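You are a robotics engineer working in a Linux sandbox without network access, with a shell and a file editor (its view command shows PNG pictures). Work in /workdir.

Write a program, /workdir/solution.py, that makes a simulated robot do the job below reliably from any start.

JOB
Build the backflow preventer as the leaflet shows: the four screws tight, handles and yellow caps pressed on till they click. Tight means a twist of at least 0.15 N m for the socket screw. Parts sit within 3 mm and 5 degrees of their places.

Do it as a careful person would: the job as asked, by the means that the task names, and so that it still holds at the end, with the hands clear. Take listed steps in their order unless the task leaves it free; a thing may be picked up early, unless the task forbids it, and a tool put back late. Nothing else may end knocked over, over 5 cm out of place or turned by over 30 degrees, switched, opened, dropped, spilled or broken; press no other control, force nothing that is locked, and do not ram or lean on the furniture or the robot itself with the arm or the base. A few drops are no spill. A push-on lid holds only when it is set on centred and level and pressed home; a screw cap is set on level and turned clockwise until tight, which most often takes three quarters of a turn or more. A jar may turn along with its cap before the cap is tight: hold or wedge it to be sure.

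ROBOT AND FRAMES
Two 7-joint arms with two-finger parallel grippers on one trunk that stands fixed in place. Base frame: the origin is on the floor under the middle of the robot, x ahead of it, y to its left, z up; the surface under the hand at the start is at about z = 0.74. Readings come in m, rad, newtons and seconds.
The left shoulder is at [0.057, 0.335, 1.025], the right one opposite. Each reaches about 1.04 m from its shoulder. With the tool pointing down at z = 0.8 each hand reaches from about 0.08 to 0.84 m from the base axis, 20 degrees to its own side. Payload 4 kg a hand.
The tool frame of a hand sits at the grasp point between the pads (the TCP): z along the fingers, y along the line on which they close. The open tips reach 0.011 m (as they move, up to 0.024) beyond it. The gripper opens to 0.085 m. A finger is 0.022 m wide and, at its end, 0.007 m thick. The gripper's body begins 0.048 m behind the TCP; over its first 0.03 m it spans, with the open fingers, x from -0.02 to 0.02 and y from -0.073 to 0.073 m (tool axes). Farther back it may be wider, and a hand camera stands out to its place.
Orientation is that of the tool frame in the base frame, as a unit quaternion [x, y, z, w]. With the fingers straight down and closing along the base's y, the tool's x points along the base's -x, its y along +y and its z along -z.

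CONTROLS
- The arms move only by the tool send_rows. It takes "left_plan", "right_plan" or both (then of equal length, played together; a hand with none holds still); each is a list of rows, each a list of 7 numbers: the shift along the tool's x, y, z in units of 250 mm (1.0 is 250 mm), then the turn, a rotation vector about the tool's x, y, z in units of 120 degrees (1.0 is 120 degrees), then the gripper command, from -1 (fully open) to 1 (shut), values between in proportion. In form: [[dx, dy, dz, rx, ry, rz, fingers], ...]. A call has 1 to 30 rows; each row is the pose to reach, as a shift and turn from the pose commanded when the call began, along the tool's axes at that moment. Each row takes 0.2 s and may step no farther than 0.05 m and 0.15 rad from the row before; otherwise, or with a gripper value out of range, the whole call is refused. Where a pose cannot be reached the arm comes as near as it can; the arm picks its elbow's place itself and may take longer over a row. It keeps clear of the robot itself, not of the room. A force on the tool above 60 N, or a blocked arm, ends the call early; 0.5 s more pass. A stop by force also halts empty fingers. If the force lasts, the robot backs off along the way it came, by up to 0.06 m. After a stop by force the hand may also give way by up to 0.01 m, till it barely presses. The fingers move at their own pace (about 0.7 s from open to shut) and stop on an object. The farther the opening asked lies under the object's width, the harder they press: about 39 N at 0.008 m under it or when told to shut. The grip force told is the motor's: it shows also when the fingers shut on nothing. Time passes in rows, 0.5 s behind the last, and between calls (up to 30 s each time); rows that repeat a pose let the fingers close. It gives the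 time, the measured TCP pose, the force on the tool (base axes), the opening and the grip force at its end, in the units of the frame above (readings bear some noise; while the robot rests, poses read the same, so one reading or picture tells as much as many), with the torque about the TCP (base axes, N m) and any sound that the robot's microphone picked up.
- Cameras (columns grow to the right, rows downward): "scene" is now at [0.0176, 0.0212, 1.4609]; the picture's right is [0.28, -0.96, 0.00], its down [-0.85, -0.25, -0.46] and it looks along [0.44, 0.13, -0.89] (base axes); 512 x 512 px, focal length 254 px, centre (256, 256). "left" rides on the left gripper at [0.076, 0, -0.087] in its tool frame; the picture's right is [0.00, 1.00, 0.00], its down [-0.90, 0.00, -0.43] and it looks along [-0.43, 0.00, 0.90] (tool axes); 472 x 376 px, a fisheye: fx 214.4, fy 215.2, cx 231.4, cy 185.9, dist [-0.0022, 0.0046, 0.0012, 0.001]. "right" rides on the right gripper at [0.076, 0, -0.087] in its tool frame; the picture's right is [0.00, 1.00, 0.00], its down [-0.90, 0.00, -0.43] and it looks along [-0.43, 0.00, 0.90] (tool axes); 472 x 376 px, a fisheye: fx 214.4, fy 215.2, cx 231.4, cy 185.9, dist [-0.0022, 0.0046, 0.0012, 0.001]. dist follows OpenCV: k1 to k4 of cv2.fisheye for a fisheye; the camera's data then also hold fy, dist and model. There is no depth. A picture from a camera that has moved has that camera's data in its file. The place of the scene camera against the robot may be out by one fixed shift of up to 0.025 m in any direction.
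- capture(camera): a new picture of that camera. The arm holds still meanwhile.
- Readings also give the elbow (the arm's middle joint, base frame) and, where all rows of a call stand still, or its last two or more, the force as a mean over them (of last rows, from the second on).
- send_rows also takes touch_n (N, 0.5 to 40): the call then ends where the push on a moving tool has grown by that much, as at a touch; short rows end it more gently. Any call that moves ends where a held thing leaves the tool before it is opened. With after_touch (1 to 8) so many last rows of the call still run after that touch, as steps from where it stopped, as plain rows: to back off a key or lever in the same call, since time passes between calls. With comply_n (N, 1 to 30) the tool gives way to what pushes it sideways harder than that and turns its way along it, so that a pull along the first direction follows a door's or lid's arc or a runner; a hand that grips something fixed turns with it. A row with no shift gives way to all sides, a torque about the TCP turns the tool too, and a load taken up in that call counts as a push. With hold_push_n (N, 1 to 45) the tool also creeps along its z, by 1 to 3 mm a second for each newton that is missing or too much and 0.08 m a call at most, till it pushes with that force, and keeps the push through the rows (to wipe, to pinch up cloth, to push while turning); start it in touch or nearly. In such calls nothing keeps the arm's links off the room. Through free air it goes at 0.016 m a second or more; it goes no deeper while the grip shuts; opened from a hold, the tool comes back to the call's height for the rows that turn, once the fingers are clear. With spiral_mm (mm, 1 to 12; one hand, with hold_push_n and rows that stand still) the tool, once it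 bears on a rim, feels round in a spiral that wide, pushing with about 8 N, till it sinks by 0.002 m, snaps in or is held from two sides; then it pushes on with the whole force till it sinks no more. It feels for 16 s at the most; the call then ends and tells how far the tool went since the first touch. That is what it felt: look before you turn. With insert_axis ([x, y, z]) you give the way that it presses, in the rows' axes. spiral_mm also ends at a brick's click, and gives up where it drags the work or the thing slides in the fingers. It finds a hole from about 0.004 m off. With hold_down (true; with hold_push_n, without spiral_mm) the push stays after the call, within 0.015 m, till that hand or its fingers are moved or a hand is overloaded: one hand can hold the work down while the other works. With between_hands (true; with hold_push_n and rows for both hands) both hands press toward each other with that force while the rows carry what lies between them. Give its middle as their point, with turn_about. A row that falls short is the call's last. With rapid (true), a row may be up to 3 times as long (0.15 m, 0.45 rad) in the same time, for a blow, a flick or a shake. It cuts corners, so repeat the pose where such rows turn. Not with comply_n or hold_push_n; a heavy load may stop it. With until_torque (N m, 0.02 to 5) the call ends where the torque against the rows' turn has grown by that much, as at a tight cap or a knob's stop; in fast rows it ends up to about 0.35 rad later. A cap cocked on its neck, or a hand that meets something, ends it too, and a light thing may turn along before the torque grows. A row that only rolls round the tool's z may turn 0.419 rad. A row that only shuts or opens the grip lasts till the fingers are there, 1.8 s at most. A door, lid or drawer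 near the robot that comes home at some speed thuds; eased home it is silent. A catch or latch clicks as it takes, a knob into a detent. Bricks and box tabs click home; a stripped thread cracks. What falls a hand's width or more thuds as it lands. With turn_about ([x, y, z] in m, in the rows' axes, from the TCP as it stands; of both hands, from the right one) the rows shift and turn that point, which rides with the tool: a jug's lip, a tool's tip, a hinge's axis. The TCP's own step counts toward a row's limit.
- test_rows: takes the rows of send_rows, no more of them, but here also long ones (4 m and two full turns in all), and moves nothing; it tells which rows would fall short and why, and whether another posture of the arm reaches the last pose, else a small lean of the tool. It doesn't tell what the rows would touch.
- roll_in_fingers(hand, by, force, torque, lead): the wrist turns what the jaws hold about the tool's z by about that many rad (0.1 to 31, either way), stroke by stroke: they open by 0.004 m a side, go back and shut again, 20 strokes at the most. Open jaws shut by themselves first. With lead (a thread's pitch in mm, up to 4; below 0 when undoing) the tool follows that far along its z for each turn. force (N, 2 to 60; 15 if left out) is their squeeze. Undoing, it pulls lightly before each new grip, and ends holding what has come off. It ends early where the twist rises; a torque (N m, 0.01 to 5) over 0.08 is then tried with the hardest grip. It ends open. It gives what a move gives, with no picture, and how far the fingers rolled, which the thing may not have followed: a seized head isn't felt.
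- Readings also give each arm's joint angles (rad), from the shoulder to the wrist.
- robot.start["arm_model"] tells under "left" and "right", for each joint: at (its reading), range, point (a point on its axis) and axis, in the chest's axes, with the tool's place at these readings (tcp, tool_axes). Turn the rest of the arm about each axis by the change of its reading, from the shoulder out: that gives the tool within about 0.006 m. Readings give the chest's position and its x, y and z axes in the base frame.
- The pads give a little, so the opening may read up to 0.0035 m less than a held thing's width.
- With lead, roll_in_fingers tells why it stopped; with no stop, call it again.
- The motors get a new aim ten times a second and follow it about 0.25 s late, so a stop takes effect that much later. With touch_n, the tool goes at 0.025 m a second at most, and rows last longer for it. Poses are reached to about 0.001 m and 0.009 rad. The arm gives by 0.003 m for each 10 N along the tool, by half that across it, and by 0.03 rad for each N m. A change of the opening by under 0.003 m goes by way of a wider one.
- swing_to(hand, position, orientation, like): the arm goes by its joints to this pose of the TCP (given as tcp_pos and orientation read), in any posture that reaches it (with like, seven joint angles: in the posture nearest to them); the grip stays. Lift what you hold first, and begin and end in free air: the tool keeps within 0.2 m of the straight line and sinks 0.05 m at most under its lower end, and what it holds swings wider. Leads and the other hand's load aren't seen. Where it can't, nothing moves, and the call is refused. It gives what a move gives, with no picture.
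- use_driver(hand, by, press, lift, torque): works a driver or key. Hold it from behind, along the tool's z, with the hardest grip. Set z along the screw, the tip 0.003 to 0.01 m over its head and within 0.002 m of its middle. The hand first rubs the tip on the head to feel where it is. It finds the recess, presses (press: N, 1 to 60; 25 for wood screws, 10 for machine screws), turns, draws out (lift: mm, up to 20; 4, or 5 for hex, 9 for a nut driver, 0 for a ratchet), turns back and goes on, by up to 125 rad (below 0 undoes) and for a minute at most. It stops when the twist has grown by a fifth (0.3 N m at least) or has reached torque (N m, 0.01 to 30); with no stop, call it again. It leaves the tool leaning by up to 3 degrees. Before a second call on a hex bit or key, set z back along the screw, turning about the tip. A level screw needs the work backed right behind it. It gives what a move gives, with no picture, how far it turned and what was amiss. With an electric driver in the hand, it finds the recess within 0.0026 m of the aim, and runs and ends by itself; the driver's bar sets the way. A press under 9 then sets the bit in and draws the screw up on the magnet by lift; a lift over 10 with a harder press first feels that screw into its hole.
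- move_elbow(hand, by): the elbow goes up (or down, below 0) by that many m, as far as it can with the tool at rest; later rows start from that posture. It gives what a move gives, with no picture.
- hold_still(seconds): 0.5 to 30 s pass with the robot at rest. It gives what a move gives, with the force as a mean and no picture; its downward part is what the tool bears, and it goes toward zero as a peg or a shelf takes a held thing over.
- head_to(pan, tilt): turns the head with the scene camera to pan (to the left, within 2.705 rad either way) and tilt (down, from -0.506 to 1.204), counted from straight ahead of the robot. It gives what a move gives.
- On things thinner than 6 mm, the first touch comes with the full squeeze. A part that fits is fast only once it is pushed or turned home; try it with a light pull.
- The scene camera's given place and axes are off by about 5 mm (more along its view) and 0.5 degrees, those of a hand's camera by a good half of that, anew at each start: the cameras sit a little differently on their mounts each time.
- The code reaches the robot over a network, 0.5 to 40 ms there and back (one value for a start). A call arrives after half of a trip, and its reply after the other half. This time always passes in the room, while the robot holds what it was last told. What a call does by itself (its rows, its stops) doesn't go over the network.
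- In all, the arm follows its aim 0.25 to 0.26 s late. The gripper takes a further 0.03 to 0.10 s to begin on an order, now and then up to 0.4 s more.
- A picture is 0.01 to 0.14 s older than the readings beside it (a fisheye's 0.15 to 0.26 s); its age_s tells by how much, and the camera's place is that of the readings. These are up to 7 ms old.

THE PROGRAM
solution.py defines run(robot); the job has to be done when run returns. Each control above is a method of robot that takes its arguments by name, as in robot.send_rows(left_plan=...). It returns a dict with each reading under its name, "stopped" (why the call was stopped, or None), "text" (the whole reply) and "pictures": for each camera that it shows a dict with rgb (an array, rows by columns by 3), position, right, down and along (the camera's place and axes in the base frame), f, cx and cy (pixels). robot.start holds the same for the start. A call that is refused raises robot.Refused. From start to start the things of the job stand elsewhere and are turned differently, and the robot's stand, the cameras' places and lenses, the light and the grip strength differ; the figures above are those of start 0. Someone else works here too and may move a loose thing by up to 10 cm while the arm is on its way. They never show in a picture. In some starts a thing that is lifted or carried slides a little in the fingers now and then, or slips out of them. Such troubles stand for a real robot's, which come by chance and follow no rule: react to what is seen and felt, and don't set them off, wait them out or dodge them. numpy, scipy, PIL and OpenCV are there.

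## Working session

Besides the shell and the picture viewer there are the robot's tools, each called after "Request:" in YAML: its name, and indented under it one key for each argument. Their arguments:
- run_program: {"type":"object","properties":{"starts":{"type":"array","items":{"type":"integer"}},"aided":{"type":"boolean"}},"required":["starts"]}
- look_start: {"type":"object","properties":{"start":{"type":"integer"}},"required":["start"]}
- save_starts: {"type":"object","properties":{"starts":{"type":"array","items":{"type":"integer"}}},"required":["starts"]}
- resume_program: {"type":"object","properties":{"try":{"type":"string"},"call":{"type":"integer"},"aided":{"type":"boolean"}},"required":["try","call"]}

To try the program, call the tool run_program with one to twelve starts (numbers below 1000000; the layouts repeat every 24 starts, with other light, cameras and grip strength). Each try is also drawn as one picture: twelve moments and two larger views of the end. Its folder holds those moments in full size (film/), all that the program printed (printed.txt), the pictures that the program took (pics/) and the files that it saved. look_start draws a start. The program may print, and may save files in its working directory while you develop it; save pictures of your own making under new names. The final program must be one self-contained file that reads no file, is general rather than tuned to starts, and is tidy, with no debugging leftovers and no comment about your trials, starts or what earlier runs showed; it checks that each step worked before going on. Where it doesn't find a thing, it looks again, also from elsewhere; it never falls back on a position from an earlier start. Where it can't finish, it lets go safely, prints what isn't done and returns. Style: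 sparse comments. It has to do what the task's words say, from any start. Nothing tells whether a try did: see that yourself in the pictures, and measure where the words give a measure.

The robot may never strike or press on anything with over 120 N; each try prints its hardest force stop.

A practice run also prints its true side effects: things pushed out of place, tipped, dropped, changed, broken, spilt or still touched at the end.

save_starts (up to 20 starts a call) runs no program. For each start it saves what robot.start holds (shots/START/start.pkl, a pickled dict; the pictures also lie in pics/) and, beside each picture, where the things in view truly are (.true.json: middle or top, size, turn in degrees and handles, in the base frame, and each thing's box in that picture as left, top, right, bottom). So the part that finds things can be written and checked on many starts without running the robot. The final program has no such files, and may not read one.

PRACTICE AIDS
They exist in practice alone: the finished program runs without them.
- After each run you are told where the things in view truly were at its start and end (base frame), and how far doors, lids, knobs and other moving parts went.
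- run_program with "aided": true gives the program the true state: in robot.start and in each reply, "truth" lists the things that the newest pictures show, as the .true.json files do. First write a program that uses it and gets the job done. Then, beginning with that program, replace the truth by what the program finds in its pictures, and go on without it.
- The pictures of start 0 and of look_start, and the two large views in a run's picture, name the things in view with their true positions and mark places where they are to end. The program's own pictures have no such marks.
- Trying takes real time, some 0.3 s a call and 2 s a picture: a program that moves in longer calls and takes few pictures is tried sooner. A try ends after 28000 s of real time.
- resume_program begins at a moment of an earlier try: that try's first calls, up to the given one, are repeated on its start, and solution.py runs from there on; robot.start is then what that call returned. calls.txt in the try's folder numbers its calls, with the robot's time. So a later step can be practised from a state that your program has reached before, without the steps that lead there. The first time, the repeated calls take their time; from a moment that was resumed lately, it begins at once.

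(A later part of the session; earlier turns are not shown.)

```bash
cd /workdir && ls runs/034_start85; grep -v "found \|push " runs/034_start85/log.txt | cut -c1-230 | head -150
```

```text
calls.pkl
calls.txt
film
film.png
log.txt
pics
printed.txt
solution.py
   1.4 #1     . send_rows l 4  [ 371.9  158.2 1107.4] gap 85.0 grip 0.0 F [-0.2, -0.3, 0.0] T [0.0, -0.02, 0.0] q [-0.41  0.25 -1.17  1.53  0.23  1.51  2.38] 
   8.9 #2     . swing_to l 0  [399.9 579.5 999.5] gap 85.0 grip 0.1 F [-0.7, -0.5, 0.5] T [0.04, -0.02, -0.01] q [-0.7   0.32 -0.09  1.63  0.03  1.2  -0.02] 
  10.2 #3     . send_rows r 4  [ 431.9 -228.  1050.4] gap 85.3 grip 0.1 F [0.2, -0.7, 0.1] T [-0.04, 0.0, 0.0] q [-0.58  0.42 -1.22  1.6   0.4   1.4   2.46] 
  18.1 #4     . swing_to r 0  [ 400.2 -580.1 1000.1] gap 85.3 grip 0.0 F [0.0, 0.1, 0.0] T [-0.02, 0.03, -0.04] q [-0.7   0.32 -0.09  1.63  0.03  1.2  -0.02] 
  18.1 #5     . capture scene
  18.1 #5 body 0.64 [584.  32. 800.]
  21.8 #6     . send_rows l 13  [333.5 187.8 889.5] gap 85.0 grip 0.1 F [0.0, 0.2, 0.0] T [0.0, -0.03, 0.02] q [ 0.16  0.2  -0.45  2.28  0.31  0.58 -0.85] 
  21.8 #7     . capture left
  23.7 #8     . send_rows l 7  [309.9  12.6 897. ] gap 85.0 grip 0.1 F [-0.5, 0.4, 0.8] T [-0.01, 0.02, 0.0] q [ 0.64  0.41 -0.47  1.95  0.45  0.8  -1.39] 
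  23.7 #9     . capture left
  25.9 #10     . send_rows l 8  [ 311.6 -187.6  888.2] gap 85.0 grip 0.0 F [-0.8, 0.6, 0.0] T [-0.03, -0.01, -0.06] q [ 0.98  0.77 -0.4   1.32  0.47  1.1  -1.48] 
  25.9 #11     . capture left
  27.7 #12     . send_rows l 6  [ 454.1 -187.1  892.6] gap 85.0 grip 0.1 F [0.3, 0.7, 0.3] T [0.02, 0.0, -0.02] q [ 0.83  0.89 -0.38  1.04  0.51  1.19 -1.25] 
  27.7 #13     . capture left
  29.6 #14     . send_rows l 7  [459.2  14.8 891. ] gap 85.0 grip 0.0 F [-1.1, 0.4, -0.1] T [0.0, -0.01, 0.02] q [ 0.47  0.58 -0.42  1.68  0.5   0.85 -1.14] 
  29.6 #15     . capture left
  31.6 #16     . send_rows l 7  [455.9 201.8 890. ] gap 85.0 grip 0.1 F [-0.5, 0.6, 0.0] T [0.01, -0.01, 0.0] q [-0.    0.39 -0.47  2.03  0.44  0.62 -0.77] 
  31.6 #17     . capture left
  33.4 #18     . send_rows l 5  [533.6 119.1 888. ] gap 85.0 grip 0.0 F [0.0, -0.5, 0.0] T [0.02, -0.02, -0.02] q [ 0.71  0.46  0.16  2.04  0.91  0.28 -1.43] 
  33.4 #19     . capture left
  35.5 #20     . send_rows l 8  [ 536.5 -100.3  883.7] gap 85.0 grip 0.1 F [0.4, 0.6, -0.3] T [0.0, 0.02, 0.02] q [ 0.95  0.73  0.02  1.48  0.69  0.7  -1.42] 
  35.5 #21     . capture left
  35.5 #21 flange 0.67 [598.5  41.  800. ]
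  37.6 #22     . send_rows l 7  [567.  -45.7 876.7] gap 85.0 grip 0.1 F [-0.5, -0.9, 0.8] T [-0.01, -0.02, 0.01] q [ 0.41  0.76 -0.43  1.42  0.51  0.77 -0.52] 
  37.6 #23     . capture left
  40.6 #24     . send_rows l 12  [588.7  21.6 853.8] gap 85.0 grip 0.1 F [-0.1, -0.1, 0.1] T [0.02, -0.04, 0.01] q [ 0.45  0.9  -0.18  1.1   0.16  1.16 -1.36] 
  40.6 #25     . capture left
  43.5 #26     . send_rows l 12  [564.1  40.2 855. ] gap 85.0 grip 0.1 F [0.6, -0.5, 0.2] T [0.01, -0.01, -0.01] q [ 0.26  0.81 -0.48  1.38  0.44  0.96 -0.34] 
  44.6 #27     . move_elbow l 0 {'by': 0.013212077096327221} [564.1  40.2 855.1] gap 85.0 grip 0.0 F [-0.1, 0.2, 0.3] T [0.0, 0.03, -0.01] q [ 0.34  0.78 -0.33  1.38  0.3   0.93 -0.24] 
  44.6 #28     . capture left
  47.6 #29     . send_rows l 12  [588.2  51.1 855.4] gap 85.0 grip 0.0 F [1.6, -1.2, -0.8] T [-0.02, 0.01, 0.02] q [ 0.2   0.93 -0.62  1.17  0.52  1.19  0.9 ] 
  49.0 #30     . move_elbow l 0 {'by': 0.02277620557970431} [588.2  51.4 855.1] gap 85.0 grip 0.1 F [-0.2, 0.6, -0.4] T [0.01, -0.01, 0.01] q [ 0.33  0.87 -0.32  1.18  0.26  1.13  1.06] 
  49.0 #31     . capture left
  51.8 #32     . send_rows l 11  [587.9  30.4 858.5] gap 85.0 grip 0.1 F [0.3, 0.1, 0.2] T [0.01, 0.02, 0.02] q [ 0.27  0.94 -0.56  1.11  0.47  1.21  1.96] 
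  53.1 #33     . move_elbow l 0 {'by': 0.0188255793234448} [588.1  30.4 858.7] gap 85.0 grip 0.2 F [0.3, -0.3, 0.4] T [-0.02, -0.02, -0.04] q [ 0.4   0.89 -0.26  1.12  0.22  1.16  2.11] 
  53.1 #34     . capture left
  56.7 #35     . send_rows l 15  [573.3 131.  876.2] gap 85.0 grip 0.1 F [0.1, -0.3, -0.4] T [0.02, 0.04, -0.03] q [ 0.28  0.65  0.01  1.54 -0.23  0.85  1.06] 
  56.7 #36     . capture left
  58.9 #37     . send_rows l 8  [450.1 143.2 948.4] gap 85.0 grip 0.1 F [0.7, -0.1, -1.6] T [0.01, -0.01, 0.0] q [ 0.66  0.27  0.27  1.91 -0.12  0.77  0.17] 
  58.9 #38     . capture left
  63.4 #39     . send_rows l 14  [ 399.1  579.  1004.1] gap 85.0 grip 0.1 F [0.0, -1.0, -0.6] T [0.0, 0.01, 0.0] q [-0.08  0.36  0.77  1.65 -0.26  1.24  0.28] 
  68.2 #40     . send_rows r 21  [567.9 128.1 875.3] gap 85.3 grip 0.0 F [-1.0, 0.2, -1.0] T [0.02, -0.02, 0.03] q [ 0.56  0.87 -0.41  1.18  0.49  0.88 -0.45] 
  68.2 #41     . capture right
  71.2 #42     . send_rows r 12  [581.3  62.1 856.9] gap 85.3 grip 0.0 F [0.1, 0.0, -0.6] T [-0.02, 0.04, 0.0] q [ 0.57  1.   -0.2   0.86  0.17  1.29 -1.35] 
  71.2 #43     . capture right
  74.1 #44     . send_rows r 12  [561.1  39.3 855.9] gap 85.3 grip 0.0 F [-0.2, 0.8, -0.1] T [-0.01, -0.02, -0.02] q [ 0.41  0.89 -0.48  1.2   0.44  1.04 -0.31] 
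  75.3 #45     . move_elbow r 0 {'by': 0.013210787218932638} [560.9  39.2 855.8] gap 85.3 grip 0.1 F [-0.7, 0.6, 0.1] T [-0.01, 0.01, 0.0] q [ 0.48  0.86 -0.32  1.21  0.3   1.01 -0.22] 
  75.3 #46     . capture right
  78.2 #47     . send_rows r 12  [585.2  30.4 856.9] gap 85.3 grip 0.2 F [-0.8, 0.3, 0.0] T [0.0, -0.01, 0.0] q [ 0.38  1.01 -0.58  0.96  0.5   1.29  0.96] 
  79.5 #48     . move_elbow r 0 {'by': 0.01859671786533977} [584.9  30.8 856.8] gap 85.3 grip 0.1 F [0.1, -0.2, -0.1] T [-0.02, -0.01, 0.0] q [ 0.47  0.97 -0.33  0.96  0.29  1.24  1.07] 
  79.5 #49     . capture right
  82.2 #50     . send_rows r 11  [584.2  49.3 861.3] gap 85.3 grip 0.0 F [0.1, 0.5, -0.4] T [0.03, -0.05, -0.02] q [ 0.43  1.03 -0.54  0.89  0.47  1.32  2.02] 
  83.6 #51     . move_elbow r 0 {'by': 0.017653319381010533} [584.3  48.9 862. ] gap 85.3 grip 0.1 F [0.2, -0.5, 0.1] T [0.0, -0.02, -0.03] q [ 0.53  0.98 -0.24  0.89  0.2   1.28  2.15] 
  83.6 #52     . capture right
  87.2 #53     . send_rows r 15  [569.9 -48.9 876.2] gap 85.3 grip 0.1 F [0.3, 0.7, 0.1] T [-0.01, 0.0, 0.0] q [ 0.43  0.7   0.01  1.42 -0.21  0.9   1.  ] 
  87.2 #54     . capture right
  89.3 #55     . send_rows r 8  [447.1 -60.5 950.5] gap 85.3 grip 0.0 F [0.9, 0.4, -0.2] T [0.02, 0.0, 0.01] q [ 0.8   0.35  0.27  1.78 -0.15  0.83  0.13] 
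  89.3 #56     . capture right
  89.3 #56 calibrated [594.72  40.01 801.3 ] 0.02 [ 0.72  3.81  1.14  8.04  0.22 -3.01] [-1.18  3.96 -2.23 -4.32  2.43  3.03]
  89.3 #56    later handle [ -31.19 -226.68  -60.  ] 0.016821674596820557
  89.3 #56    later screw [-94.76  54.88 -60.  ] 0.005356896394973898
  89.3 #56    later screw [-83.04 102.72 -60.  ] 0.0066893605137782865
  89.3 #56 PLAN seat right cost 3.4 tilt 0.00 w 31+14 [-103.74   -7.    -60.  ] -> [  0. -21. -10.] tilt 0.00 @230
 120.8 #57     . send_rows r 5  [489.5  35.4 915.6] gap 45.4 grip 0.1 F [0.0, -0.3, -0.2] T [-0.01, -0.01, -0.01] q [ 0.82  0.71  0.23  1.26 -0.15  1.19  0.2 ] 
 125.4 #58     . send_rows r 10 {'touch_n': 7} [490.9  30.7 824.6] gap 45.4 grip 0.1 F [-0.4, -0.2, -0.2] T [-0.03, -0.01, -0.06] q [ 0.8   0.81  0.2   1.38 -0.17  0.96  0.22] 
 125.4 #59     . capture right
 125.4 #59    close look 0.78 [-0.6  -0.43] 0.0
 128.0 #60     . send_rows r 10 {'touch_n': 5} [489.8  31.7 774.9] gap 45.4 grip 0.1 F [0.0, 0.1, -0.5] T [0.0, 0.02, -0.01] q [ 0.81  0.89  0.19  1.41 -0.2   0.86  0.23] 
 128.7 #61     . send_rows r 1  [490.7  32.8 774.9] gap 45.4 grip 0.0 F [-0.5, 0.3, 0.6] T [0.0, -0.02, -0.02] q [ 0.81  0.89  0.19  1.41 -0.19  0.87  0.23] 
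 129.8 #62     . send_rows r 1  [490.6  32.7 774.9] gap 30.9 grip 24.9 F [-0.1, -0.2, -0.1] T [0.02, 0.0, -0.04] q [ 0.8   0.89  0.19  1.41 -0.2   0.86  0.24] 
 131.8 #63     . send_rows r 7  [489.8  33.1 827. ] gap 30.9 grip 25.0 F [0.2, 0.0, 0.7] T [0.01, -0.02, 0.01] q [ 0.81  0.81  0.2   1.36 -0.17  0.99  0.21] 
 132.7 #64     . send_rows r 2  [488.9  35.3 855.1] gap 30.9 grip 25.0 F [0.4, 0.2, -0.7] T [-0.01, 0.0, 0.01] q [ 0.81  0.78  0.2   1.33 -0.16  1.05  0.2 ] 
 134.3 #65     . send_rows r 5  [596.7  16.4 858. ] gap 30.9 grip 25.0 F [-0.3, -0.5, -0.9] T [-0.02, 0.01, 0.01] q [ 0.68  0.95  0.28  0.97 -0.24  1.24  0.09] 
 135.4 #66     . send_rows r 3  [594.8  19.2 854.9] gap 30.9 grip 24.7 F [0.7, 0.2, -0.4] T [-0.03, 0.0, 0.01] q [ 0.69  0.95  0.28  0.98 -0.24  1.23  0.08] 
 136.7 #67     . send_rows r 4 {'touch_n': 5} [595.3  19.2 836.1] gap 30.9 grip 24.4 F [0.6, 0.9, -0.5] T [-0.02, 0.08, 0.0] q [ 0.69  0.97  0.27  1.   -0.24  1.19  0.09] 
 138.2 #68     . send_rows r 5 {'touch_n': 4} [594.8  19.2 833.7] gap 30.9 grip 25.3 F [0.4, -2.7, 2.3] T [-0.05, 0.01, 0.02] q [ 0.69  0.98  0.27  0.99 -0.25  1.2   0.08] 
 139.8 #69     . send_rows r 5 {'touch_n': 4} [595.   19.2 833.8] gap 30.9 grip 24.6 F [-0.2, -1.7, 2.4] T [0.01, 0.02, 0.01] q [ 0.68  0.98  0.27  1.   -0.25  1.2   0.09] 
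 141.3 #70     . send_rows r 5 {'touch_n': 4} [594.4  18.8 831.5] gap 30.9 grip 24.6 F [2.8, 0.3, 1.1] T [-0.02, -0.1, 0.02] q [ 0.69  0.97  0.27  1.02 -0.24  1.17  0.09] 
 143.7 #71     . send_rows r 10 {'touch_n': 6} [594.9  19.  824.8] gap 30.9 grip 24.8 F [1.0, -0.1, 0.7] T [0.04, -0.04, 0.02] q [ 0.69  0.98  0.27  1.01 -0.24  1.17  0.09] stopped in row 10 (right hand): the force on the tool cha
 144.7 #72     . hold_still r 0 {'seconds': 0.5} [594.9  19.  824.8] gap 30.9 grip 25.3 F [0.2, -0.6, 0.0] T [-0.01, 0.02, 0.01] q [ 0.69  0.98  0.27  1.01 -0.24  1.17  0.09] 
 145.6 #73     . send_rows r 1  [594.8  19.  824.8] gap 37.9 grip 0.0 F [0.3, -0.2, 0.2] T [0.0, -0.01, -0.03] q [ 0.69  0.98  0.27  1.01 -0.24  1.17  0.09] 
 148.2 #74     . send_rows r 10  [594.9  19.  869.8] gap 37.9 grip 0.0 F [0.5, 0.2, 0.5] T [-0.01, -0.02, -0.01] q [ 0.68  0.94  0.27  0.95 -0.23  1.27  0.07] 
 148.2 #75     . capture right
 148.2 #75    inspect seat 0.70 0.4
 148.2 #75 PLAN seat right cost 4.0 tilt 0.00 w 31+14 [-203.72 -163.56  -60.  ] -> [ -0.  21. -10.] tilt 0.00 @262
 149.6 #76     . send_rows r 3  [595.3  18.3 915. ] gap 45.4 grip 0.0 F [-1.2, -1.0, 0.8] T [0.0, -0.03, 0.02] q [ 0.68  0.9   0.27  0.88 -0.22  1.38  0.06] 
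 151.5 #77     . send_rows r 7  [ 389.7 -123.1  913.1] gap 45.0 grip 0.0 F [-0.7, 0.1, 0.8] T [-0.02, -0.01, -0.03] q [ 0.78  0.35  0.3   1.92 -0.13  0.89  0.11] 
 156.0 #78     . send_rows r 10 {'touch_n': 7} [ 389.8 -124.1  826.5] gap 45.0 grip 0.1 F [0.2, 0.6, 0.1] T [0.0, 0.0, 0.01] q [ 0.73  0.52  0.24  2.01 -0.2   0.64  0.15] 
 156.0 #79     . capture right
 156.0 #79    close look 0.00 [-0.59 -1.73] 0.0
 156.0 #79 TROUBLE the seat is not where it was @267
 157.1 #80     . hold_still r 0 {'seconds': 0.5} [ 389.9 -124.   826.7] gap 45.0 grip 0.0 F [-0.7, 0.4, -0.3] T [0.01, 0.01, 0.01] q [ 0.73  0.52  0.24  2.01 -0.2   0.64  0.15] 
 158.1 #81     . hold_still r 0 {'seconds': 0.5} [ 389.9 -124.   826.6] gap 45.0 grip 0.1 F [0.8, -0.8, 0.4] T [0.01, 0.0, -0.03] q [ 0.73  0.52  0.24  2.01 -0.2   0.64  0.15] 
 159.6 #82     . send_rows r 5  [ 390.9 -124.9  914.2] gap 45.4 grip 0.2 F [-0.4, -0.5, 0.6] T [-0.01, 0.0, -0.02] q [ 0.77  0.35  0.28  1.9  -0.12  0.91  0.09] 
 162.9 #83     . send_rows r 14  [ 399.9 -577.9 1000.5] gap 44.5 grip 0.0 F [0.9, -0.8, 0.0] T [0.01, 0.01, 0.0] q [-0.05  0.37  0.81  1.66 -0.28  1.23  0.29] 
 166.1 #84     . send_rows l 13  [334.  189.7 892.4] gap 85.0 grip 0.0 F [0.0, 0.5, 0.8] T [0.0, 0.01, 0.02] q [ 0.81  0.16  0.29  2.3   0.06  0.56 -0.56] 
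 166.1 #85     . capture left
 168.0 #86     . send_rows l 7  [310.9  12.5 892.5] gap 85.0 grip 0.1 F [-0.2, 0.8, -0.5] T [-0.01, -0.02, 0.01] q [ 1.18  0.37  0.24  1.98  0.05  0.72 -0.99] 
 168.0 #87     . capture left
 170.2 #88     . send_rows l 8  [ 310.9 -189.6  893.1] gap 85.0 grip 0.0 F [-0.1, -0.5, -0.1] T [-0.01, -0.02, 0.0] q [ 1.32  0.72  0.23  1.32 -0.02  1.05 -1.14] 
 170.2 #89     . capture left
 171.9 #90     . send_rows l 6  [ 457.1 -187.4  891.3] gap 85.0 grip 0.0 F [0.1, 0.6, 0.2] T [-0.01, -0.01, 0.0] q [ 1.09  0.86  0.23  1.05 -0.01  1.12 -0.95] 
 171.9 #91     . capture left
 173.9 #92     . send_rows l 7  [457.9  13.1 888.5] gap 85.0 grip 0.1 F [-0.5, 0.6, 0.1] T [0.0, 0.01, -0.02] q [ 0.9   0.54  0.22  1.71  0.02  0.75 -0.74] 
 173.9 #93     . capture left
 175.8 #94     . send_rows l 7  [455.1 203.3 891.6] gap 85.0 grip 0.1 F [0.0, 1.2, -0.1] T [-0.01, -0.01, 0.0] q [ 0.52  0.34  0.2   2.04  0.01  0.58 -0.34] 
 175.8 #95     . capture left
 177.4 #96     . send_rows l 5  [535.  119.4 885.8] gap 85.0 grip 0.1 F [-0.2, 0.6, 0.5] T [0.0, -0.03, 0.03] q [ 0.98  0.5   0.53  2.05  0.22  0.18 -0.77] 
 177.4 #97     . capture left
 179.5 #98     . send_rows l 8  [532.4 -96.8 885.9] gap 85.0 grip 0.1 F [0.7, 0.3, -1.1] T [0.03, 0.01, 0.0] q [ 1.27  0.77  0.57  1.52  0.06  0.58 -0.95] 
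 180.8 #99     . move_elbow l 0 {'by': 0.013819982171703259} [532.6 -96.7 886.3] gap 85.0 grip 0.1 F [-1.2, 0.1, 0.3] T [0.03, 0.01, 0.01] q [ 1.17  0.74  0.4   1.51  0.28  0.59 -1.12] 
 180.8 #100     . capture left
 180.8 #100 SIGHTING seat 0.44 [ 341.2  -188.82  749.75] [0. 0. 1.] @344
 211.6 #101     . send_rows l 2  [532.1 -97.5 915.7] gap 85.0 grip 0.1 F [-0.1, 0.0, 0.4] T [-0.04, -0.02, -0.01] q [ 1.17  0.7   0.39  1.48  0.28  0.67 -1.1 ] 
 216.1 #102     . send_rows l 20  [ 373.8 -167.9  914.2] gap 85.0 grip 0.1 F [-0.8, 0.5, 0.4] T [0.02, 0.03, -0.02] q [ 0.85  0.85 -0.51  1.1   0.53  1.35  1.09] 
 217.8 #103     . send_rows l 6  [ 324.9 -189.1  916.2] gap 85.0 grip 0.0 F [0.4, 0.7, 0.4] T [0.01, 0.0, 0.03] q [ 0.95  0.76 -0.6   1.37  0.82  1.18  1.42] 
 219.2 #104     . move_elbow l 0 {'by': 0.019271088385062966} [ 325.4 -189.1  916.5] gap 85.0 grip 0.0 F [0.6, 0.6, 0.5] T [0.01, 0.02, -0.01] q [ 1.09  0.7  -0.31  1.38  0.62  1.07  1.55] 
 224.7 #105     . send_rows l 12 {'touch_n': 7} [ 326.3 -185.9  800.5] gap 85.0 grip 0.1 F [0.0, -0.1, 0.9] T [0.0, -0.01, -0.01] q [ 1.14  0.85 -0.22  1.5   0.71  0.82  1.4 ] 
 224.7 #106     . capture left
 226.7 #107     . send_rows l 7  [ 325.9 -187.1  917.3] gap 85.0 grip 0.1 F [-0.8, -0.6, 0.1] T [0.02, -0.02, -0.02] q [ 1.09  0.7  -0.31  1.38  0.61  1.08  1.56] 
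 229.4 #108     . send_rows l 11  [ 338.4 -204.4  913.2] gap 85.0 grip 0.0 F [-0.6, 0.8, 0.6] T [-0.02, -0.03, -0.03] q [ 1.17  1.1  -0.06  0.52  0.25  1.82  0.59] 
 234.8 #109     . send_rows l 12 {'touch_n': 7} [ 336.4 -204.3  801.4] gap 85.0 grip 0.1 F [-0.4, -0.2, -0.2] T [0.0, -0.02, 0.0] q [ 1.16  1.18 -0.07  0.7   0.25  1.57  0.53] 
 234.8 #110     . capture left
 236.8 #111     . send_rows l 7  [ 336.7 -205.4  916.1] gap 85.0 grip 0.0 F [-0.4, -0.8, -0.8] T [0.05, 0.01, -0.02] q [ 1.17  1.1  -0.07  0.5   0.25  1.84  0.59] 
 239.5 #112     . send_rows l 11  [ 347.8 -189.7  914.3] gap 85.0 grip 0.1 F [0.0, -0.1, -1.3] T [0.01, 0.02, -0.01] q [ 1.04  0.88  0.07  0.93 -0.14  1.46 -0.6 ] 
 244.8 #113     . send_rows l 12 {'touch_n': 7} [ 349.5 -192.8  803.2] gap 85.0 grip 0.3 F [0.8, 0.6, -0.8] T [-0.01, 0.02, 0.0] q [ 1.04  1.    0.06  1.05 -0.14  1.22 -0.57] 
 244.8 #114     . capture left
 246.8 #115     . send_rows l 7  [ 349.5 -190.4  916.4] gap 85.0 grip 0.0 F [-1.0, 0.6, -0.9] T [-0.02, 0.03, -0.01] q [ 1.04  0.88  0.06  0.91 -0.13  1.47 -0.59] 
 249.5 #116     . send_rows l 11  [ 348.1 -177.4  914.2] gap 85.0 grip 0.1 F [0.7, -0.3, -0.2] T [-0.03, -0.03, 0.04] q [ 1.01  0.68  0.23  1.4  -0.56  1.05 -1.59] 
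 254.9 #117     . send_rows l 12 {'touch_n': 7} [ 348.8 -176.3  802.1] gap 85.0 grip 0.1 F [0.3, 0.3, 0.0] T [0.03, -0.02, 0.02] q [ 0.98  0.83  0.18  1.51 -0.67  0.8  -1.42] 
 254.9 #118     . capture left
 254.9 #118    sightings 
      flat 0.55/553 [ 341.  -189.2  749.8] 1.00 
      prop 0.45/551 [ 340.6 -189.2  750.1] 1.00 
      prop 0.45/546 [ 340.9 -189.4  751.4] 1.00 
      prop 0.45/553 [ 340.2 -189.1  750.2] 1.00 
      flat 0.16/487 [ 341.4 -180.8  755.2] 0.00
 254.9 #119     . capture left
 254.9 #119 EXAMINED seat 4 (array([ 340.96, -189.24,  749.75]), array([0., 0., 1.])) None @389
 254.9 #119 SIGHTING seat 0.20 [ 361.77 -280.31  755.2 ] [0.81 0.59 0.  ] @389
 254.9 #119 SIGHTING seat 0.11 [ 285.77 -217.33  749.75] [0. 0. 1.] @389
 254.9 #119 PLAN seat left cost 3.4 tilt 0.00 w 31+14 [-253.85 -229.16  -60.  ] -> [ -0.  21. -10.] tilt 0.00 @389
 262.1 #120     . send_rows l 7  [ 350.5 -176.   914.7] gap 45.1 grip 0.0 F [1.2, -0.8, 0.5] T [-0.02, 0.0, 0.01] q [ 1.01  0.67  0.24  1.4  -0.57  1.04 -1.57] 
 266.1 #121     . send_rows l 17  [ 340.8 -189.1  915.6] gap 45.1 grip 0.1 F [0.9, -0.1, -0.8] T [0.01, 0.06, -0.03] q [ 1.03  0.77 -0.09  1.13  0.06  1.24 -0.07] 
 270.6 #122     . send_rows l 10 {'touch_n': 7} [ 340.8 -188.5  824.8] gap 45.1 grip 0.1 F [-0.4, 0.4, 0.3] T [-0.02, -0.04, -0.02] q [ 1.04  0.87 -0.06  1.24  0.06  1.03 -0.07] 
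 273.1 #123     . send_rows l 10 {'touch_n': 5} [ 340.5 -188.3  775. ] gap 45.1 grip 0.0 F [-0.2, 0.1, 0.1] T [0.0, 0.02, 0.0] q [ 1.04  0.94 -0.06  1.27  0.06  0.93 -0.07] 
 273.9 #124     . send_rows l 1  [ 341.  -190.6  774.9] gap 45.1 grip 0.2 F [0.4, 0.3, -0.9] T [0.01, 0.03, 0.0] q [ 1.04  0.95 -0.06  1.26  0.06  0.94 -0.07] 
 274.6 #125     . send_rows l 1  [ 341.8 -189.2  774.6] gap 45.1 grip 0.1 F [-1.4, 0.5, -0.4] T [0.01, 0.01, 0.02] q [ 1.04  0.94 -0.06  1.27  0.06  0.93 -0.06] 
 275.5 #126     . send_rows l 1  [ 341.7 -188.7  774.5] gap 30.7 grip 25.2 F [0.1, 0.2, -0.5] T [-0.02, 0.04, -0.03] q [ 1.04  0.94 -0.06  1.28  0.06  0.92 -0.06] 
 277.4 #127     . send_rows l 7  [ 340.9 -190.2  825.7] gap 30.7 grip 24.7 F [-0.4, 0.1, -0.4] T [-0.03, -0.01, 0.02] q [ 1.04  0.87 -0.07  1.24  0.06  1.04 -0.07] 
```

View /workdir/runs/034_start85/film.png

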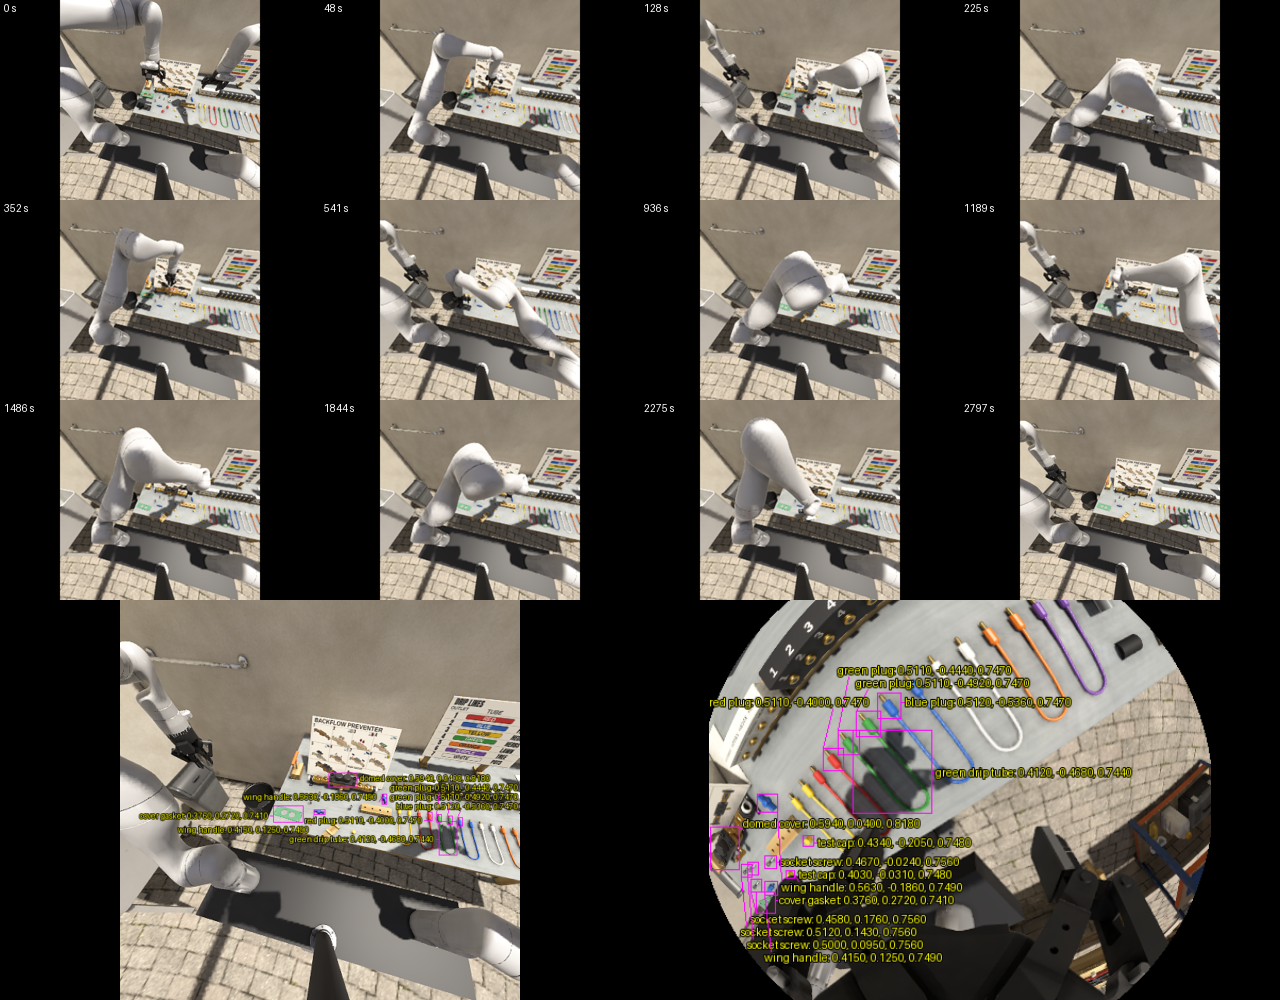

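```bash
cd /workdir && grep -v "    \. " runs/034_start85/log.txt | cut -c1-200 | head -210
```

```text
  18.1 #5 body 0.64 [584.  32. 800.]
  35.5 #21 flange 0.67 [598.5  41.  800. ]
  89.3 #56 calibrated [594.72  40.01 801.3 ] 0.02 [ 0.72  3.81  1.14  8.04  0.22 -3.01] [-1.18  3.96 -2.23 -4.32  2.43  3.03]
  89.3 #56    found gasket 0.61 [510.84 278.68 758.  ] 179
  89.3 #56    found poppet 0.60 [417.31  43.77 740.  ] 0
  89.3 #56    found handle 0.56 [415.21 125.22 740.  ] -0
  89.3 #56    found cover 0.53 [375.92 271.46 740.  ] 175
  89.3 #56    found poppet 0.51 [364.26  78.99 740.  ] 0
  89.3 #56    found cap 0.46 [403.43 -31.15 740.  ] 0
  89.3 #56    found cap 0.42 [347.39 -54.08 740.  ] 0
  89.3 #56    found cap 0.41 [ 434.11 -205.36  740.  ] 0
  89.3 #56    found seat 0.41 [490.99  32.98 740.  ] 0
  89.3 #56    found handle 0.40 [ 563.62 -186.68  740.  ] 103
  89.3 #56    found screw 0.40 [499.94  94.85 740.  ] 0
  89.3 #56    found seat 0.38 [ 391.07 -123.62  740.  ] 0
  89.3 #56    found screw 0.32 [511.64 142.69 740.  ] 0
  89.3 #56    found screw 0.31 [466.9  -24.17 740.  ] 0
  89.3 #56    later handle [ -31.19 -226.68  -60.  ] 0.016821674596820557
  89.3 #56    later screw [-94.76  54.88 -60.  ] 0.005356896394973898
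  89.3 #56    later screw [-83.04 102.72 -60.  ] 0.0066893605137782865
  89.3 #56 PLAN seat right cost 3.4 tilt 0.00 w 31+14 [-103.74   -7.    -60.  ] -> [  0. -21. -10.] tilt 0.00 @230
 125.4 #59    close look 0.78 [-0.6  -0.43] 0.0
 138.2 #68    push 8.8 [-0.35 -0.  ] [ 0.4 -2.7  2.3] 
 139.8 #69    push 8.9 [-0.25  0.4 ] [-0.2 -1.7  2.4] 
 141.3 #70    push 6.6 [-0.36 -0.23] [2.8 0.3 1.1] 
 143.7 #71    push -0.1 [-0.13 -0.1 ] [ 1.  -0.1  0.7] 
 148.2 #75    inspect seat 0.70 0.4
 148.2 #75 PLAN seat right cost 4.0 tilt 0.00 w 31+14 [-203.72 -163.56  -60.  ] -> [ -0.  21. -10.] tilt 0.00 @262
 156.0 #79    close look 0.00 [-0.59 -1.73] 0.0
 156.0 #79 TROUBLE the seat is not where it was @267
 180.8 #100    found gasket 0.61 [510.84 278.68 758.  ] 179
 180.8 #100    found poppet 0.60 [417.31  43.77 740.  ] 0
 180.8 #100    found handle 0.56 [415.21 125.22 740.  ] -0
 180.8 #100    found cover 0.53 [375.92 271.46 740.  ] 175
 180.8 #100    found poppet 0.51 [364.26  78.99 740.  ] 0
 180.8 #100    found cap 0.46 [403.43 -31.15 740.  ] 0
 180.8 #100    found cap 0.42 [347.39 -54.08 740.  ] 0
 180.8 #100    found cap 0.41 [ 434.11 -205.36  740.  ] 0
 180.8 #100    found handle 0.40 [ 563.62 -186.68  740.  ] 103
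 180.8 #100    found screw 0.40 [499.94  94.85 740.  ] 0
 180.8 #100    found screw 0.32 [511.64 142.69 740.  ] 0
 180.8 #100    found screw 0.31 [466.9  -24.17 740.  ] 0
 180.8 #100 SIGHTING seat 0.44 [ 341.2  -188.82  749.75] [0. 0. 1.] @344
 254.9 #118    sightings 
      flat 0.55/553 [ 341.  -189.2  749.8] 1.00 
      prop 0.45/551 [ 340.6 -189.2  750.1] 1.00 
      prop 0.45/546 [ 340.9 -189.4  751.4] 1.00 
      prop 0.45/553 [ 340.2 -189.1  750.2] 1.00 
      flat 0.16/487 [ 341.4 -180.8  755.2] 0.00
 254.9 #119 EXAMINED seat 4 (array([ 340.96, -189.24,  749.75]), array([0., 0., 1.])) None @389
 254.9 #119 SIGHTING seat 0.20 [ 361.77 -280.31  755.2 ] [0.81 0.59 0.  ] @389
 254.9 #119 SIGHTING seat 0.11 [ 285.77 -217.33  749.75] [0. 0. 1.] @389
 254.9 #119 PLAN seat left cost 3.4 tilt 0.00 w 31+14 [-253.85 -229.16  -60.  ] -> [ -0.  21. -10.] tilt 0.00 @389
 286.0 #132    push 9.8 [-0.51  0.56] [1.6 0.2 2.6] 
 287.5 #133    push 5.6 [-0.37 -0.21] [ 0.6 -0.6  0.2] 
 289.9 #134    push 0.3 [ 0.12 -0.54] [-0.1  0.5  0.3] 
 294.3 #138    inspect seat 0.68 1.2
 294.3 #138 PLAN poppet left cost 0.0 tilt 0.00 w 15+14 [-177.41    3.83  -60.  ] -> [  0. -21.  -2.] tilt 0.00 @413
 301.9 #142    close look 0.69 [-0.99  0.37] 0.0
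 314.3 #150    push 10.9 [ 1.06 -1.49] [-0.2  0.2  0.5] 
 315.8 #151    push 9.5 [ 0.66 -0.25] [ 0.2 -0.3 -1.4] 
 318.5 #152    push 0.1 [0.56 0.61] [-0.1  0.2 -0.5] 
 322.9 #156    inspect poppet 0.63 0.1
 322.9 #156 PLAN poppet left cost 0.4 tilt 0.00 w 15+14 [-230.45   39.07  -60.  ] -> [-0. 21. -2.] tilt 0.00 @435
 330.3 #160    close look 0.61 [-0.4  -0.17] 0.0
 343.1 #168    push 10.6 [1.5  0.73] [ 0.2  0.3 -0.4] 
 344.7 #169    push 9.5 [0.33 0.13] [-0.6  0.9 -1.2] 
 347.4 #170    push -0.0 [-0.19 -0.75] [0.  0.3 0.7] 
 351.8 #174    inspect poppet 0.34 -3.3
 351.8 #174 PLAN gasket left cost 6.9 tilt 0.00 w 56+14 [-83.79 238.7  -42.  ] -> [0. 0. 0.] tilt 0.00 @455
 359.7 #178    close look 0.71 [-0.3  -0.29] -0.0
 374.9 #187    push 6.7 [ 0.12 -0.32] [ 0.   0.7 -0.2] 
 377.6 #188    push 0.9 [ 0.23 -0.62] [ 0.2 -0.4  0.4] 
 382.0 #192    inspect gasket 0.60 1.1
 382.0 #192 PLAN cover right cost 2.0 tilt 0.00 w 56+14 [-218.72  231.53  -60.  ] -> [0. 0. 3.] tilt 0.00 @477
 398.4 #198    close look 0.32 [-0.4  -1.73] -0.2
 416.7 #211    push 6.1 [-0.54  0.17] [ 0.1 -0.6 -1.3] 
 418.2 #212    push 3.5 [-0.35 -0.15] [-0.8 -0.8 -1.1] 
 419.8 #213    push 2.4 [-0.24  0.01] [-0.5  0.4  0.6] 
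 421.4 #214    push 2.3 [-0.44 -0.89] [-0.3 -0.7  0.5] 
 422.9 #215    push 2.7 [ 1.26 -0.38] [-1.  -1.2  0.8] 
 424.4 #216    push 2.7 [ 0.95 -0.15] [ 1.1 -1.2  0.2] 
 425.9 #217    push 2.6 [-0.45  0.15] [ 0.9 -0.3  0.1] 
 427.4 #218    push 2.5 [ 0.72 -1.36] [-0.6  0.3  3.4] 
 428.9 #219    push 2.5 [ 0.66 -1.36] [ 0.6 -0.2  0.8] 
 430.2 #220    push 2.6 [ 0.89 -1.19] [-0.3 -1.2  0. ] 
 431.2 #221    push 2.9 [0.97 0.09] [-2.6 -3.6  0.9] 
 432.7 #222    push 2.7 [0.69 0.15] [-0.4 -1.4  0. ] 
 434.1 #223    push 2.5 [-0.14  0.12] [ 0.  -3.5  0.7] 
 435.6 #224    push 2.3 [-0.41  0.01] [ 1.6 -3.5  1.4] 
 437.3 #225    push 2.5 [-0.45  0.04] [ 0.6 -0.7 -0.4] 
 443.4 #231    in hand cover [ 0.58  1.63 -0.83] match 0.65 worth 0.65 still 0.62
 447.8 #233    push 4.5 [ 0.6  -0.83] [ 1.1 -0.1 -0.4] 
 449.5 #234    push 2.4 [0.63 0.01] [-0.8 -0.1 -0.2] 
 451.0 #235    push 2.7 [-0.09  0.05] [0.9 0.3 0. ] 
 453.1 #236    push 2.3 [-0.18 -0.92] [1.  0.8 0.8] 
 454.7 #237    push 2.4 [ 0.59 -0.09] [-0.2  0.2  0.1] 
 456.3 #238    push 2.4 [0.39 0.01] [ 0.9 -0.9 -0.2] 
 457.8 #239    push 2.4 [ 0.12 -0.22] [ 2.1 -2.2  1.1] 
 459.4 #240    push 2.4 [ 0.09 -0.19] [ 0.6 -0.4  0.1] 
 461.1 #241    push 2.3 [ 0.56 -0.22] [-1.4  1.4  0.3] 
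 462.6 #242    push 2.3 [ 0.76 -0.12] [-0.6  1.   0.5] 
 464.1 #243    push 2.3 [ 0.76 -0.12] [-0.8 -0.2 -0.2] 
 465.4 #244    push 2.4 [ 0.69 -0.09] [-0.4 -2.4 -0.8] 
 467.0 #245    push 2.4 [ 0.52 -0.12] [ 0.7 -1.5  0.2] 
 468.5 #246    push 2.6 [-0.65 -0.55] [ 1.7 -2.3  1.8] 
 470.0 #247    push 2.4 [-0.54 -0.52] [ 0.1 -0.6 -0.4] 
 471.5 #248    push 2.4 [-0.54 -0.62] [1.3 2.1 0.6] 
 473.0 #249    push 2.4 [-0.34 -0.96] [-0.5  1.7  0.1] 
 473.9 #250    push 2.5 [-0.68 -0.96] [ 2.3  1.3 -0.9] 
 475.5 #251    push 2.4 [-0.84 -0.92] [ 0.2 -0.6  0.8] 
 476.4 #252    push 2.5 [-0.71 -0.59] [ 0.7  0.4 -0.2] 
 477.7 #253    push 2.7 [-0.44 -0.34] [-0.8 -2.   0.4] 
 479.2 #254    push 2.5 [ 0.06 -0.26] [0.2 2.1 1. ] 
 480.3 #255    push 2.4 [ 0.6  -2.39] [0.  2.  0.5] 
 481.4 #256    push 2.5 [ 0.13 -2.4 ] [ 0.6  1.7 -0.5] 
 482.7 #257    push 3.2 [0.56 0.12] [-0.9  0.4 -1. ] 
 483.7 #258    push 3.3 [0.56 0.16] [-0.6 -1.1 -1.6] 
 484.9 #259    push 3.8 [0.12 0.1 ] [ 0.4 -0.5 -1.9] 
 486.4 #260    push 3.2 [-0.38 -2.19] [ 0.9  3.1 -1.2] 
 488.2 #261    push 2.4 [ 0.46 -2.29] [1.  0.9 0.3] 
 489.1 #262    push 2.3 [ 0.66 -2.23] [ 0.5  0.8 -0.8] 
 490.2 #263    push 4.1 [0.46 0.42] [ 0.2 -0.8 -2.5] 
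 491.2 #264    push 5.0 [0.53 0.47] [-0.7 -1.3 -0.8] 
 492.3 #265    push 5.2 [0.28 0.6 ] [ 0.7 -1.8 -0.9] 
 493.7 #266    push 7.4 [-0.42 -2.41] [ 0.6  0.8 -0.2] 
 495.6 #267    push 5.3 [ 0.16 -2.17] [-0.8  1.1 -1.8] 
 497.6 #268    push 2.5 [ 0.52 -2.37] [-0.5  1.4 -0.4] 
 498.6 #269    push 2.9 [-0.19 -2.48] [ 0.8  1.9 -1.6] 
 499.8 #270    push 3.4 [0.73 0.09] [-0.6 -1.1 -1.2] 
 500.8 #271    push 4.3 [0.9 0.2] [-0.5 -1.3  0.1] 
 501.9 #272    push 4.7 [0.45 0.33] [ 1.1 -1.6 -1.6] 
 505.3 #274 TROUBLE the cover does not go in @713
 559.6 #299    sightings 
      prop 0.46/1471 [376.1 270.4 759.5] 1.00 
      prop 0.46/1471 [376.1 270.4 759.5] 1.00 
      prop 0.46/1471 [376.1 270.4 759.5] 1.00 
      flat 0.45/1438 [375.6 271.1 755.5] 1.00 
      flat 0.16/790 [286.3 231.4 763.4] -0.39
 559.6 #300 EXAMINED cover 4 (array([376.11, 270.43, 759.48]), array([-0.  ,  0.01,  1.  ])) None @805
 592.5 #302 PLAN cover right cost 1.0 tilt 0.01 w 56+14 [-218.51  230.42  -56.02] -> [0. 0. 3.] tilt 0.00 @806
 615.3 #312    push 4.9 [1.09 0.35] [-0.7 -0.6 -1.2] 
 617.4 #313    push -0.0 [-0.32  0.73] [ 0.6 -0.3  0.8] 
 621.8 #317    inspect cover 0.52 -0.2
 643.9 #335    found handle 0.56 [415.21 125.22 740.  ] -0
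 643.9 #335    found cap 0.46 [403.43 -31.15 740.  ] 0
 643.9 #335    found cap 0.42 [347.39 -54.08 740.  ] 0
 643.9 #335    found cap 0.41 [ 434.11 -205.36  740.  ] 0
 643.9 #335    found handle 0.40 [ 563.62 -186.68  740.  ] 103
 643.9 #335    found screw 0.40 [499.94  94.85 740.  ] 0
 643.9 #335    found screw 0.32 [511.64 142.69 740.  ] 0
 643.9 #335    found screw 0.31 [466.9  -24.17 740.  ] 0
 643.9 #335 SIGHTING screw 0.28 [610.78  97.08 804.22] [0.01 0.05 1.  ] @875
 704.8 #353    sightings 
      flat 0.20/230 [644.2  55.7 744.9] 0.12 
      flat 0.19/231 [644.1  55.7 744.9] 0.12 
      flat 0.16/228 [627.5  93.  744.9] 0.12 
      prop 0.15/232 [644.2  55.7 746. ] 0.13 
      flat 0.15/206 [640.9  53.4 744.9] 0.12
 704.8 #354 EXAMINED screw 4 None None @920
 704.8 #354 SIGHTING screw 0.21 [515.56 329.37 744.9 ] [ 0.99 -0.12  0.12] @920
 760.1 #371    sightings 
      prop 0.23/301 [517.4 279.6 753.5] -0.44 
      prop 0.22/300 [517.4 279.6 753.5] -0.44 
      flat 0.18/323 [511.1 289.6 744.9] 0.12 
      flat 0.18/323 [511.1 289.6 744.9] 0.12 
      flat 0.17/323 [511.1 289.6 744.9] 0.12
 760.1 #372 EXAMINED screw 4 None None @960
 760.1 #372 SIGHTING screw 0.19 [514.27 283.55 744.9 ] [0.99 0.03 0.12] @960
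 813.6 #389    sightings 
      prop 0.27/299 [517.7 234.6 753.9] -0.39 
      prop 0.25/288 [517.8 234.5 754. ] -0.39 
      prop 0.24/279 [517.9 234.5 754.2] -0.38 
      flat 0.17/333 [500.8 280.6 744.9] 0.12 
      flat 0.15/334 [502.2 280.6 744.9] 0.12
 813.6 #390 EXAMINED screw 4 (array([517.74, 234.61, 753.86]), array([ 0.92,  0.05, -0.39])) None @995
 813.6 #390 PLAN screw left cost 29.8 tilt 0.40 w 13+14 [-92.06 193.9  -39.64] -> [-238.19  -14.19  -57.09] tilt 0.12 @1003
 909.6 #425    sightings 
      flat 0.16/297 [360.1  17.9 744.9] 0.12 
      flat 0.14/297 [359.8  17.2 744.9] 0.12 
      flat 0.13/255 [321.4  65.4 744.9] 0.12 
      flat 0.13/256 [321.3  65.2 744.9] 0.12 
      prop 0.13/252 [318.6  49.1 752.1] 0.14
 909.6 #426 EXAMINED screw 4 None None @1064
 937.5 #444    found handle 0.56 [415.21 125.22 740.  ] -0
 937.5 #444    found cap 0.46 [403.43 -31.15 740.  ] 0
 937.5 #444    found cap 0.42 [347.39 -54.08 740.  ] 0
 937.5 #444    found cap 0.41 [ 434.11 -205.36  740.  ] 0
 937.5 #444    found handle 0.40 [ 563.62 -186.68  740.  ] 103
 937.5 #444    found screw 0.40 [499.94  94.85 740.  ] 0
 937.5 #444    found screw 0.32 [511.64 142.69 740.  ] 0
 937.5 #444    found screw 0.31 [466.9  -24.17 740.  ] 0
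 937.5 #444 SIGHTING screw 0.18 [596.81 102.3  847.07] [-0.03  0.05  1.  ] @1111
 988.3 #462    sightings 
      prop 0.28/91 [556.5  52.3 756.5] 0.89 
      prop 0.20/93 [555.   58.7 758.1] 1.00 
      prop 0.18/131 [547.6  59.5 759.5] 0.89 
      flat 0.18/143 [549.3 114.7 744.9] 0.12 
      flat 0.18/143 [549.3 114.7 744.9] 0.12
 988.3 #463 EXAMINED screw 4 (array([556.55,  52.28, 756.48]), array([-0.3 ,  0.34,  0.89])) None @1151
 988.3 #463 SIGHTING screw 0.18 [570.81  96.12 805.58] [0.18 0.15 0.97] @1151
 988.3 #463 SIGHTING screw 0.17 [571.77 114.65 744.9 ] [0.08 0.99 0.12] @1151
 988.3 #463 TROUBLE no hand can take a screw to its place @1168
1034.1 #482    found handle 0.56 [415.21 125.22 740.  ] -0
1034.1 #482    found cap 0.46 [403.43 -31.15 740.  ] 0
1034.1 #482    found cap 0.42 [347.39 -54.08 740.  ] 0
1034.1 #482    found cap 0.41 [ 434.11 -205.36  740.  ] 0
1034.1 #482    found handle 0.40 [ 563.62 -186.68  740.  ] 103
1034.1 #482    found screw 0.40 [499.94  94.85 740.  ] 0
1034.1 #482    found screw 0.32 [511.64 142.69 740.  ] 0
```

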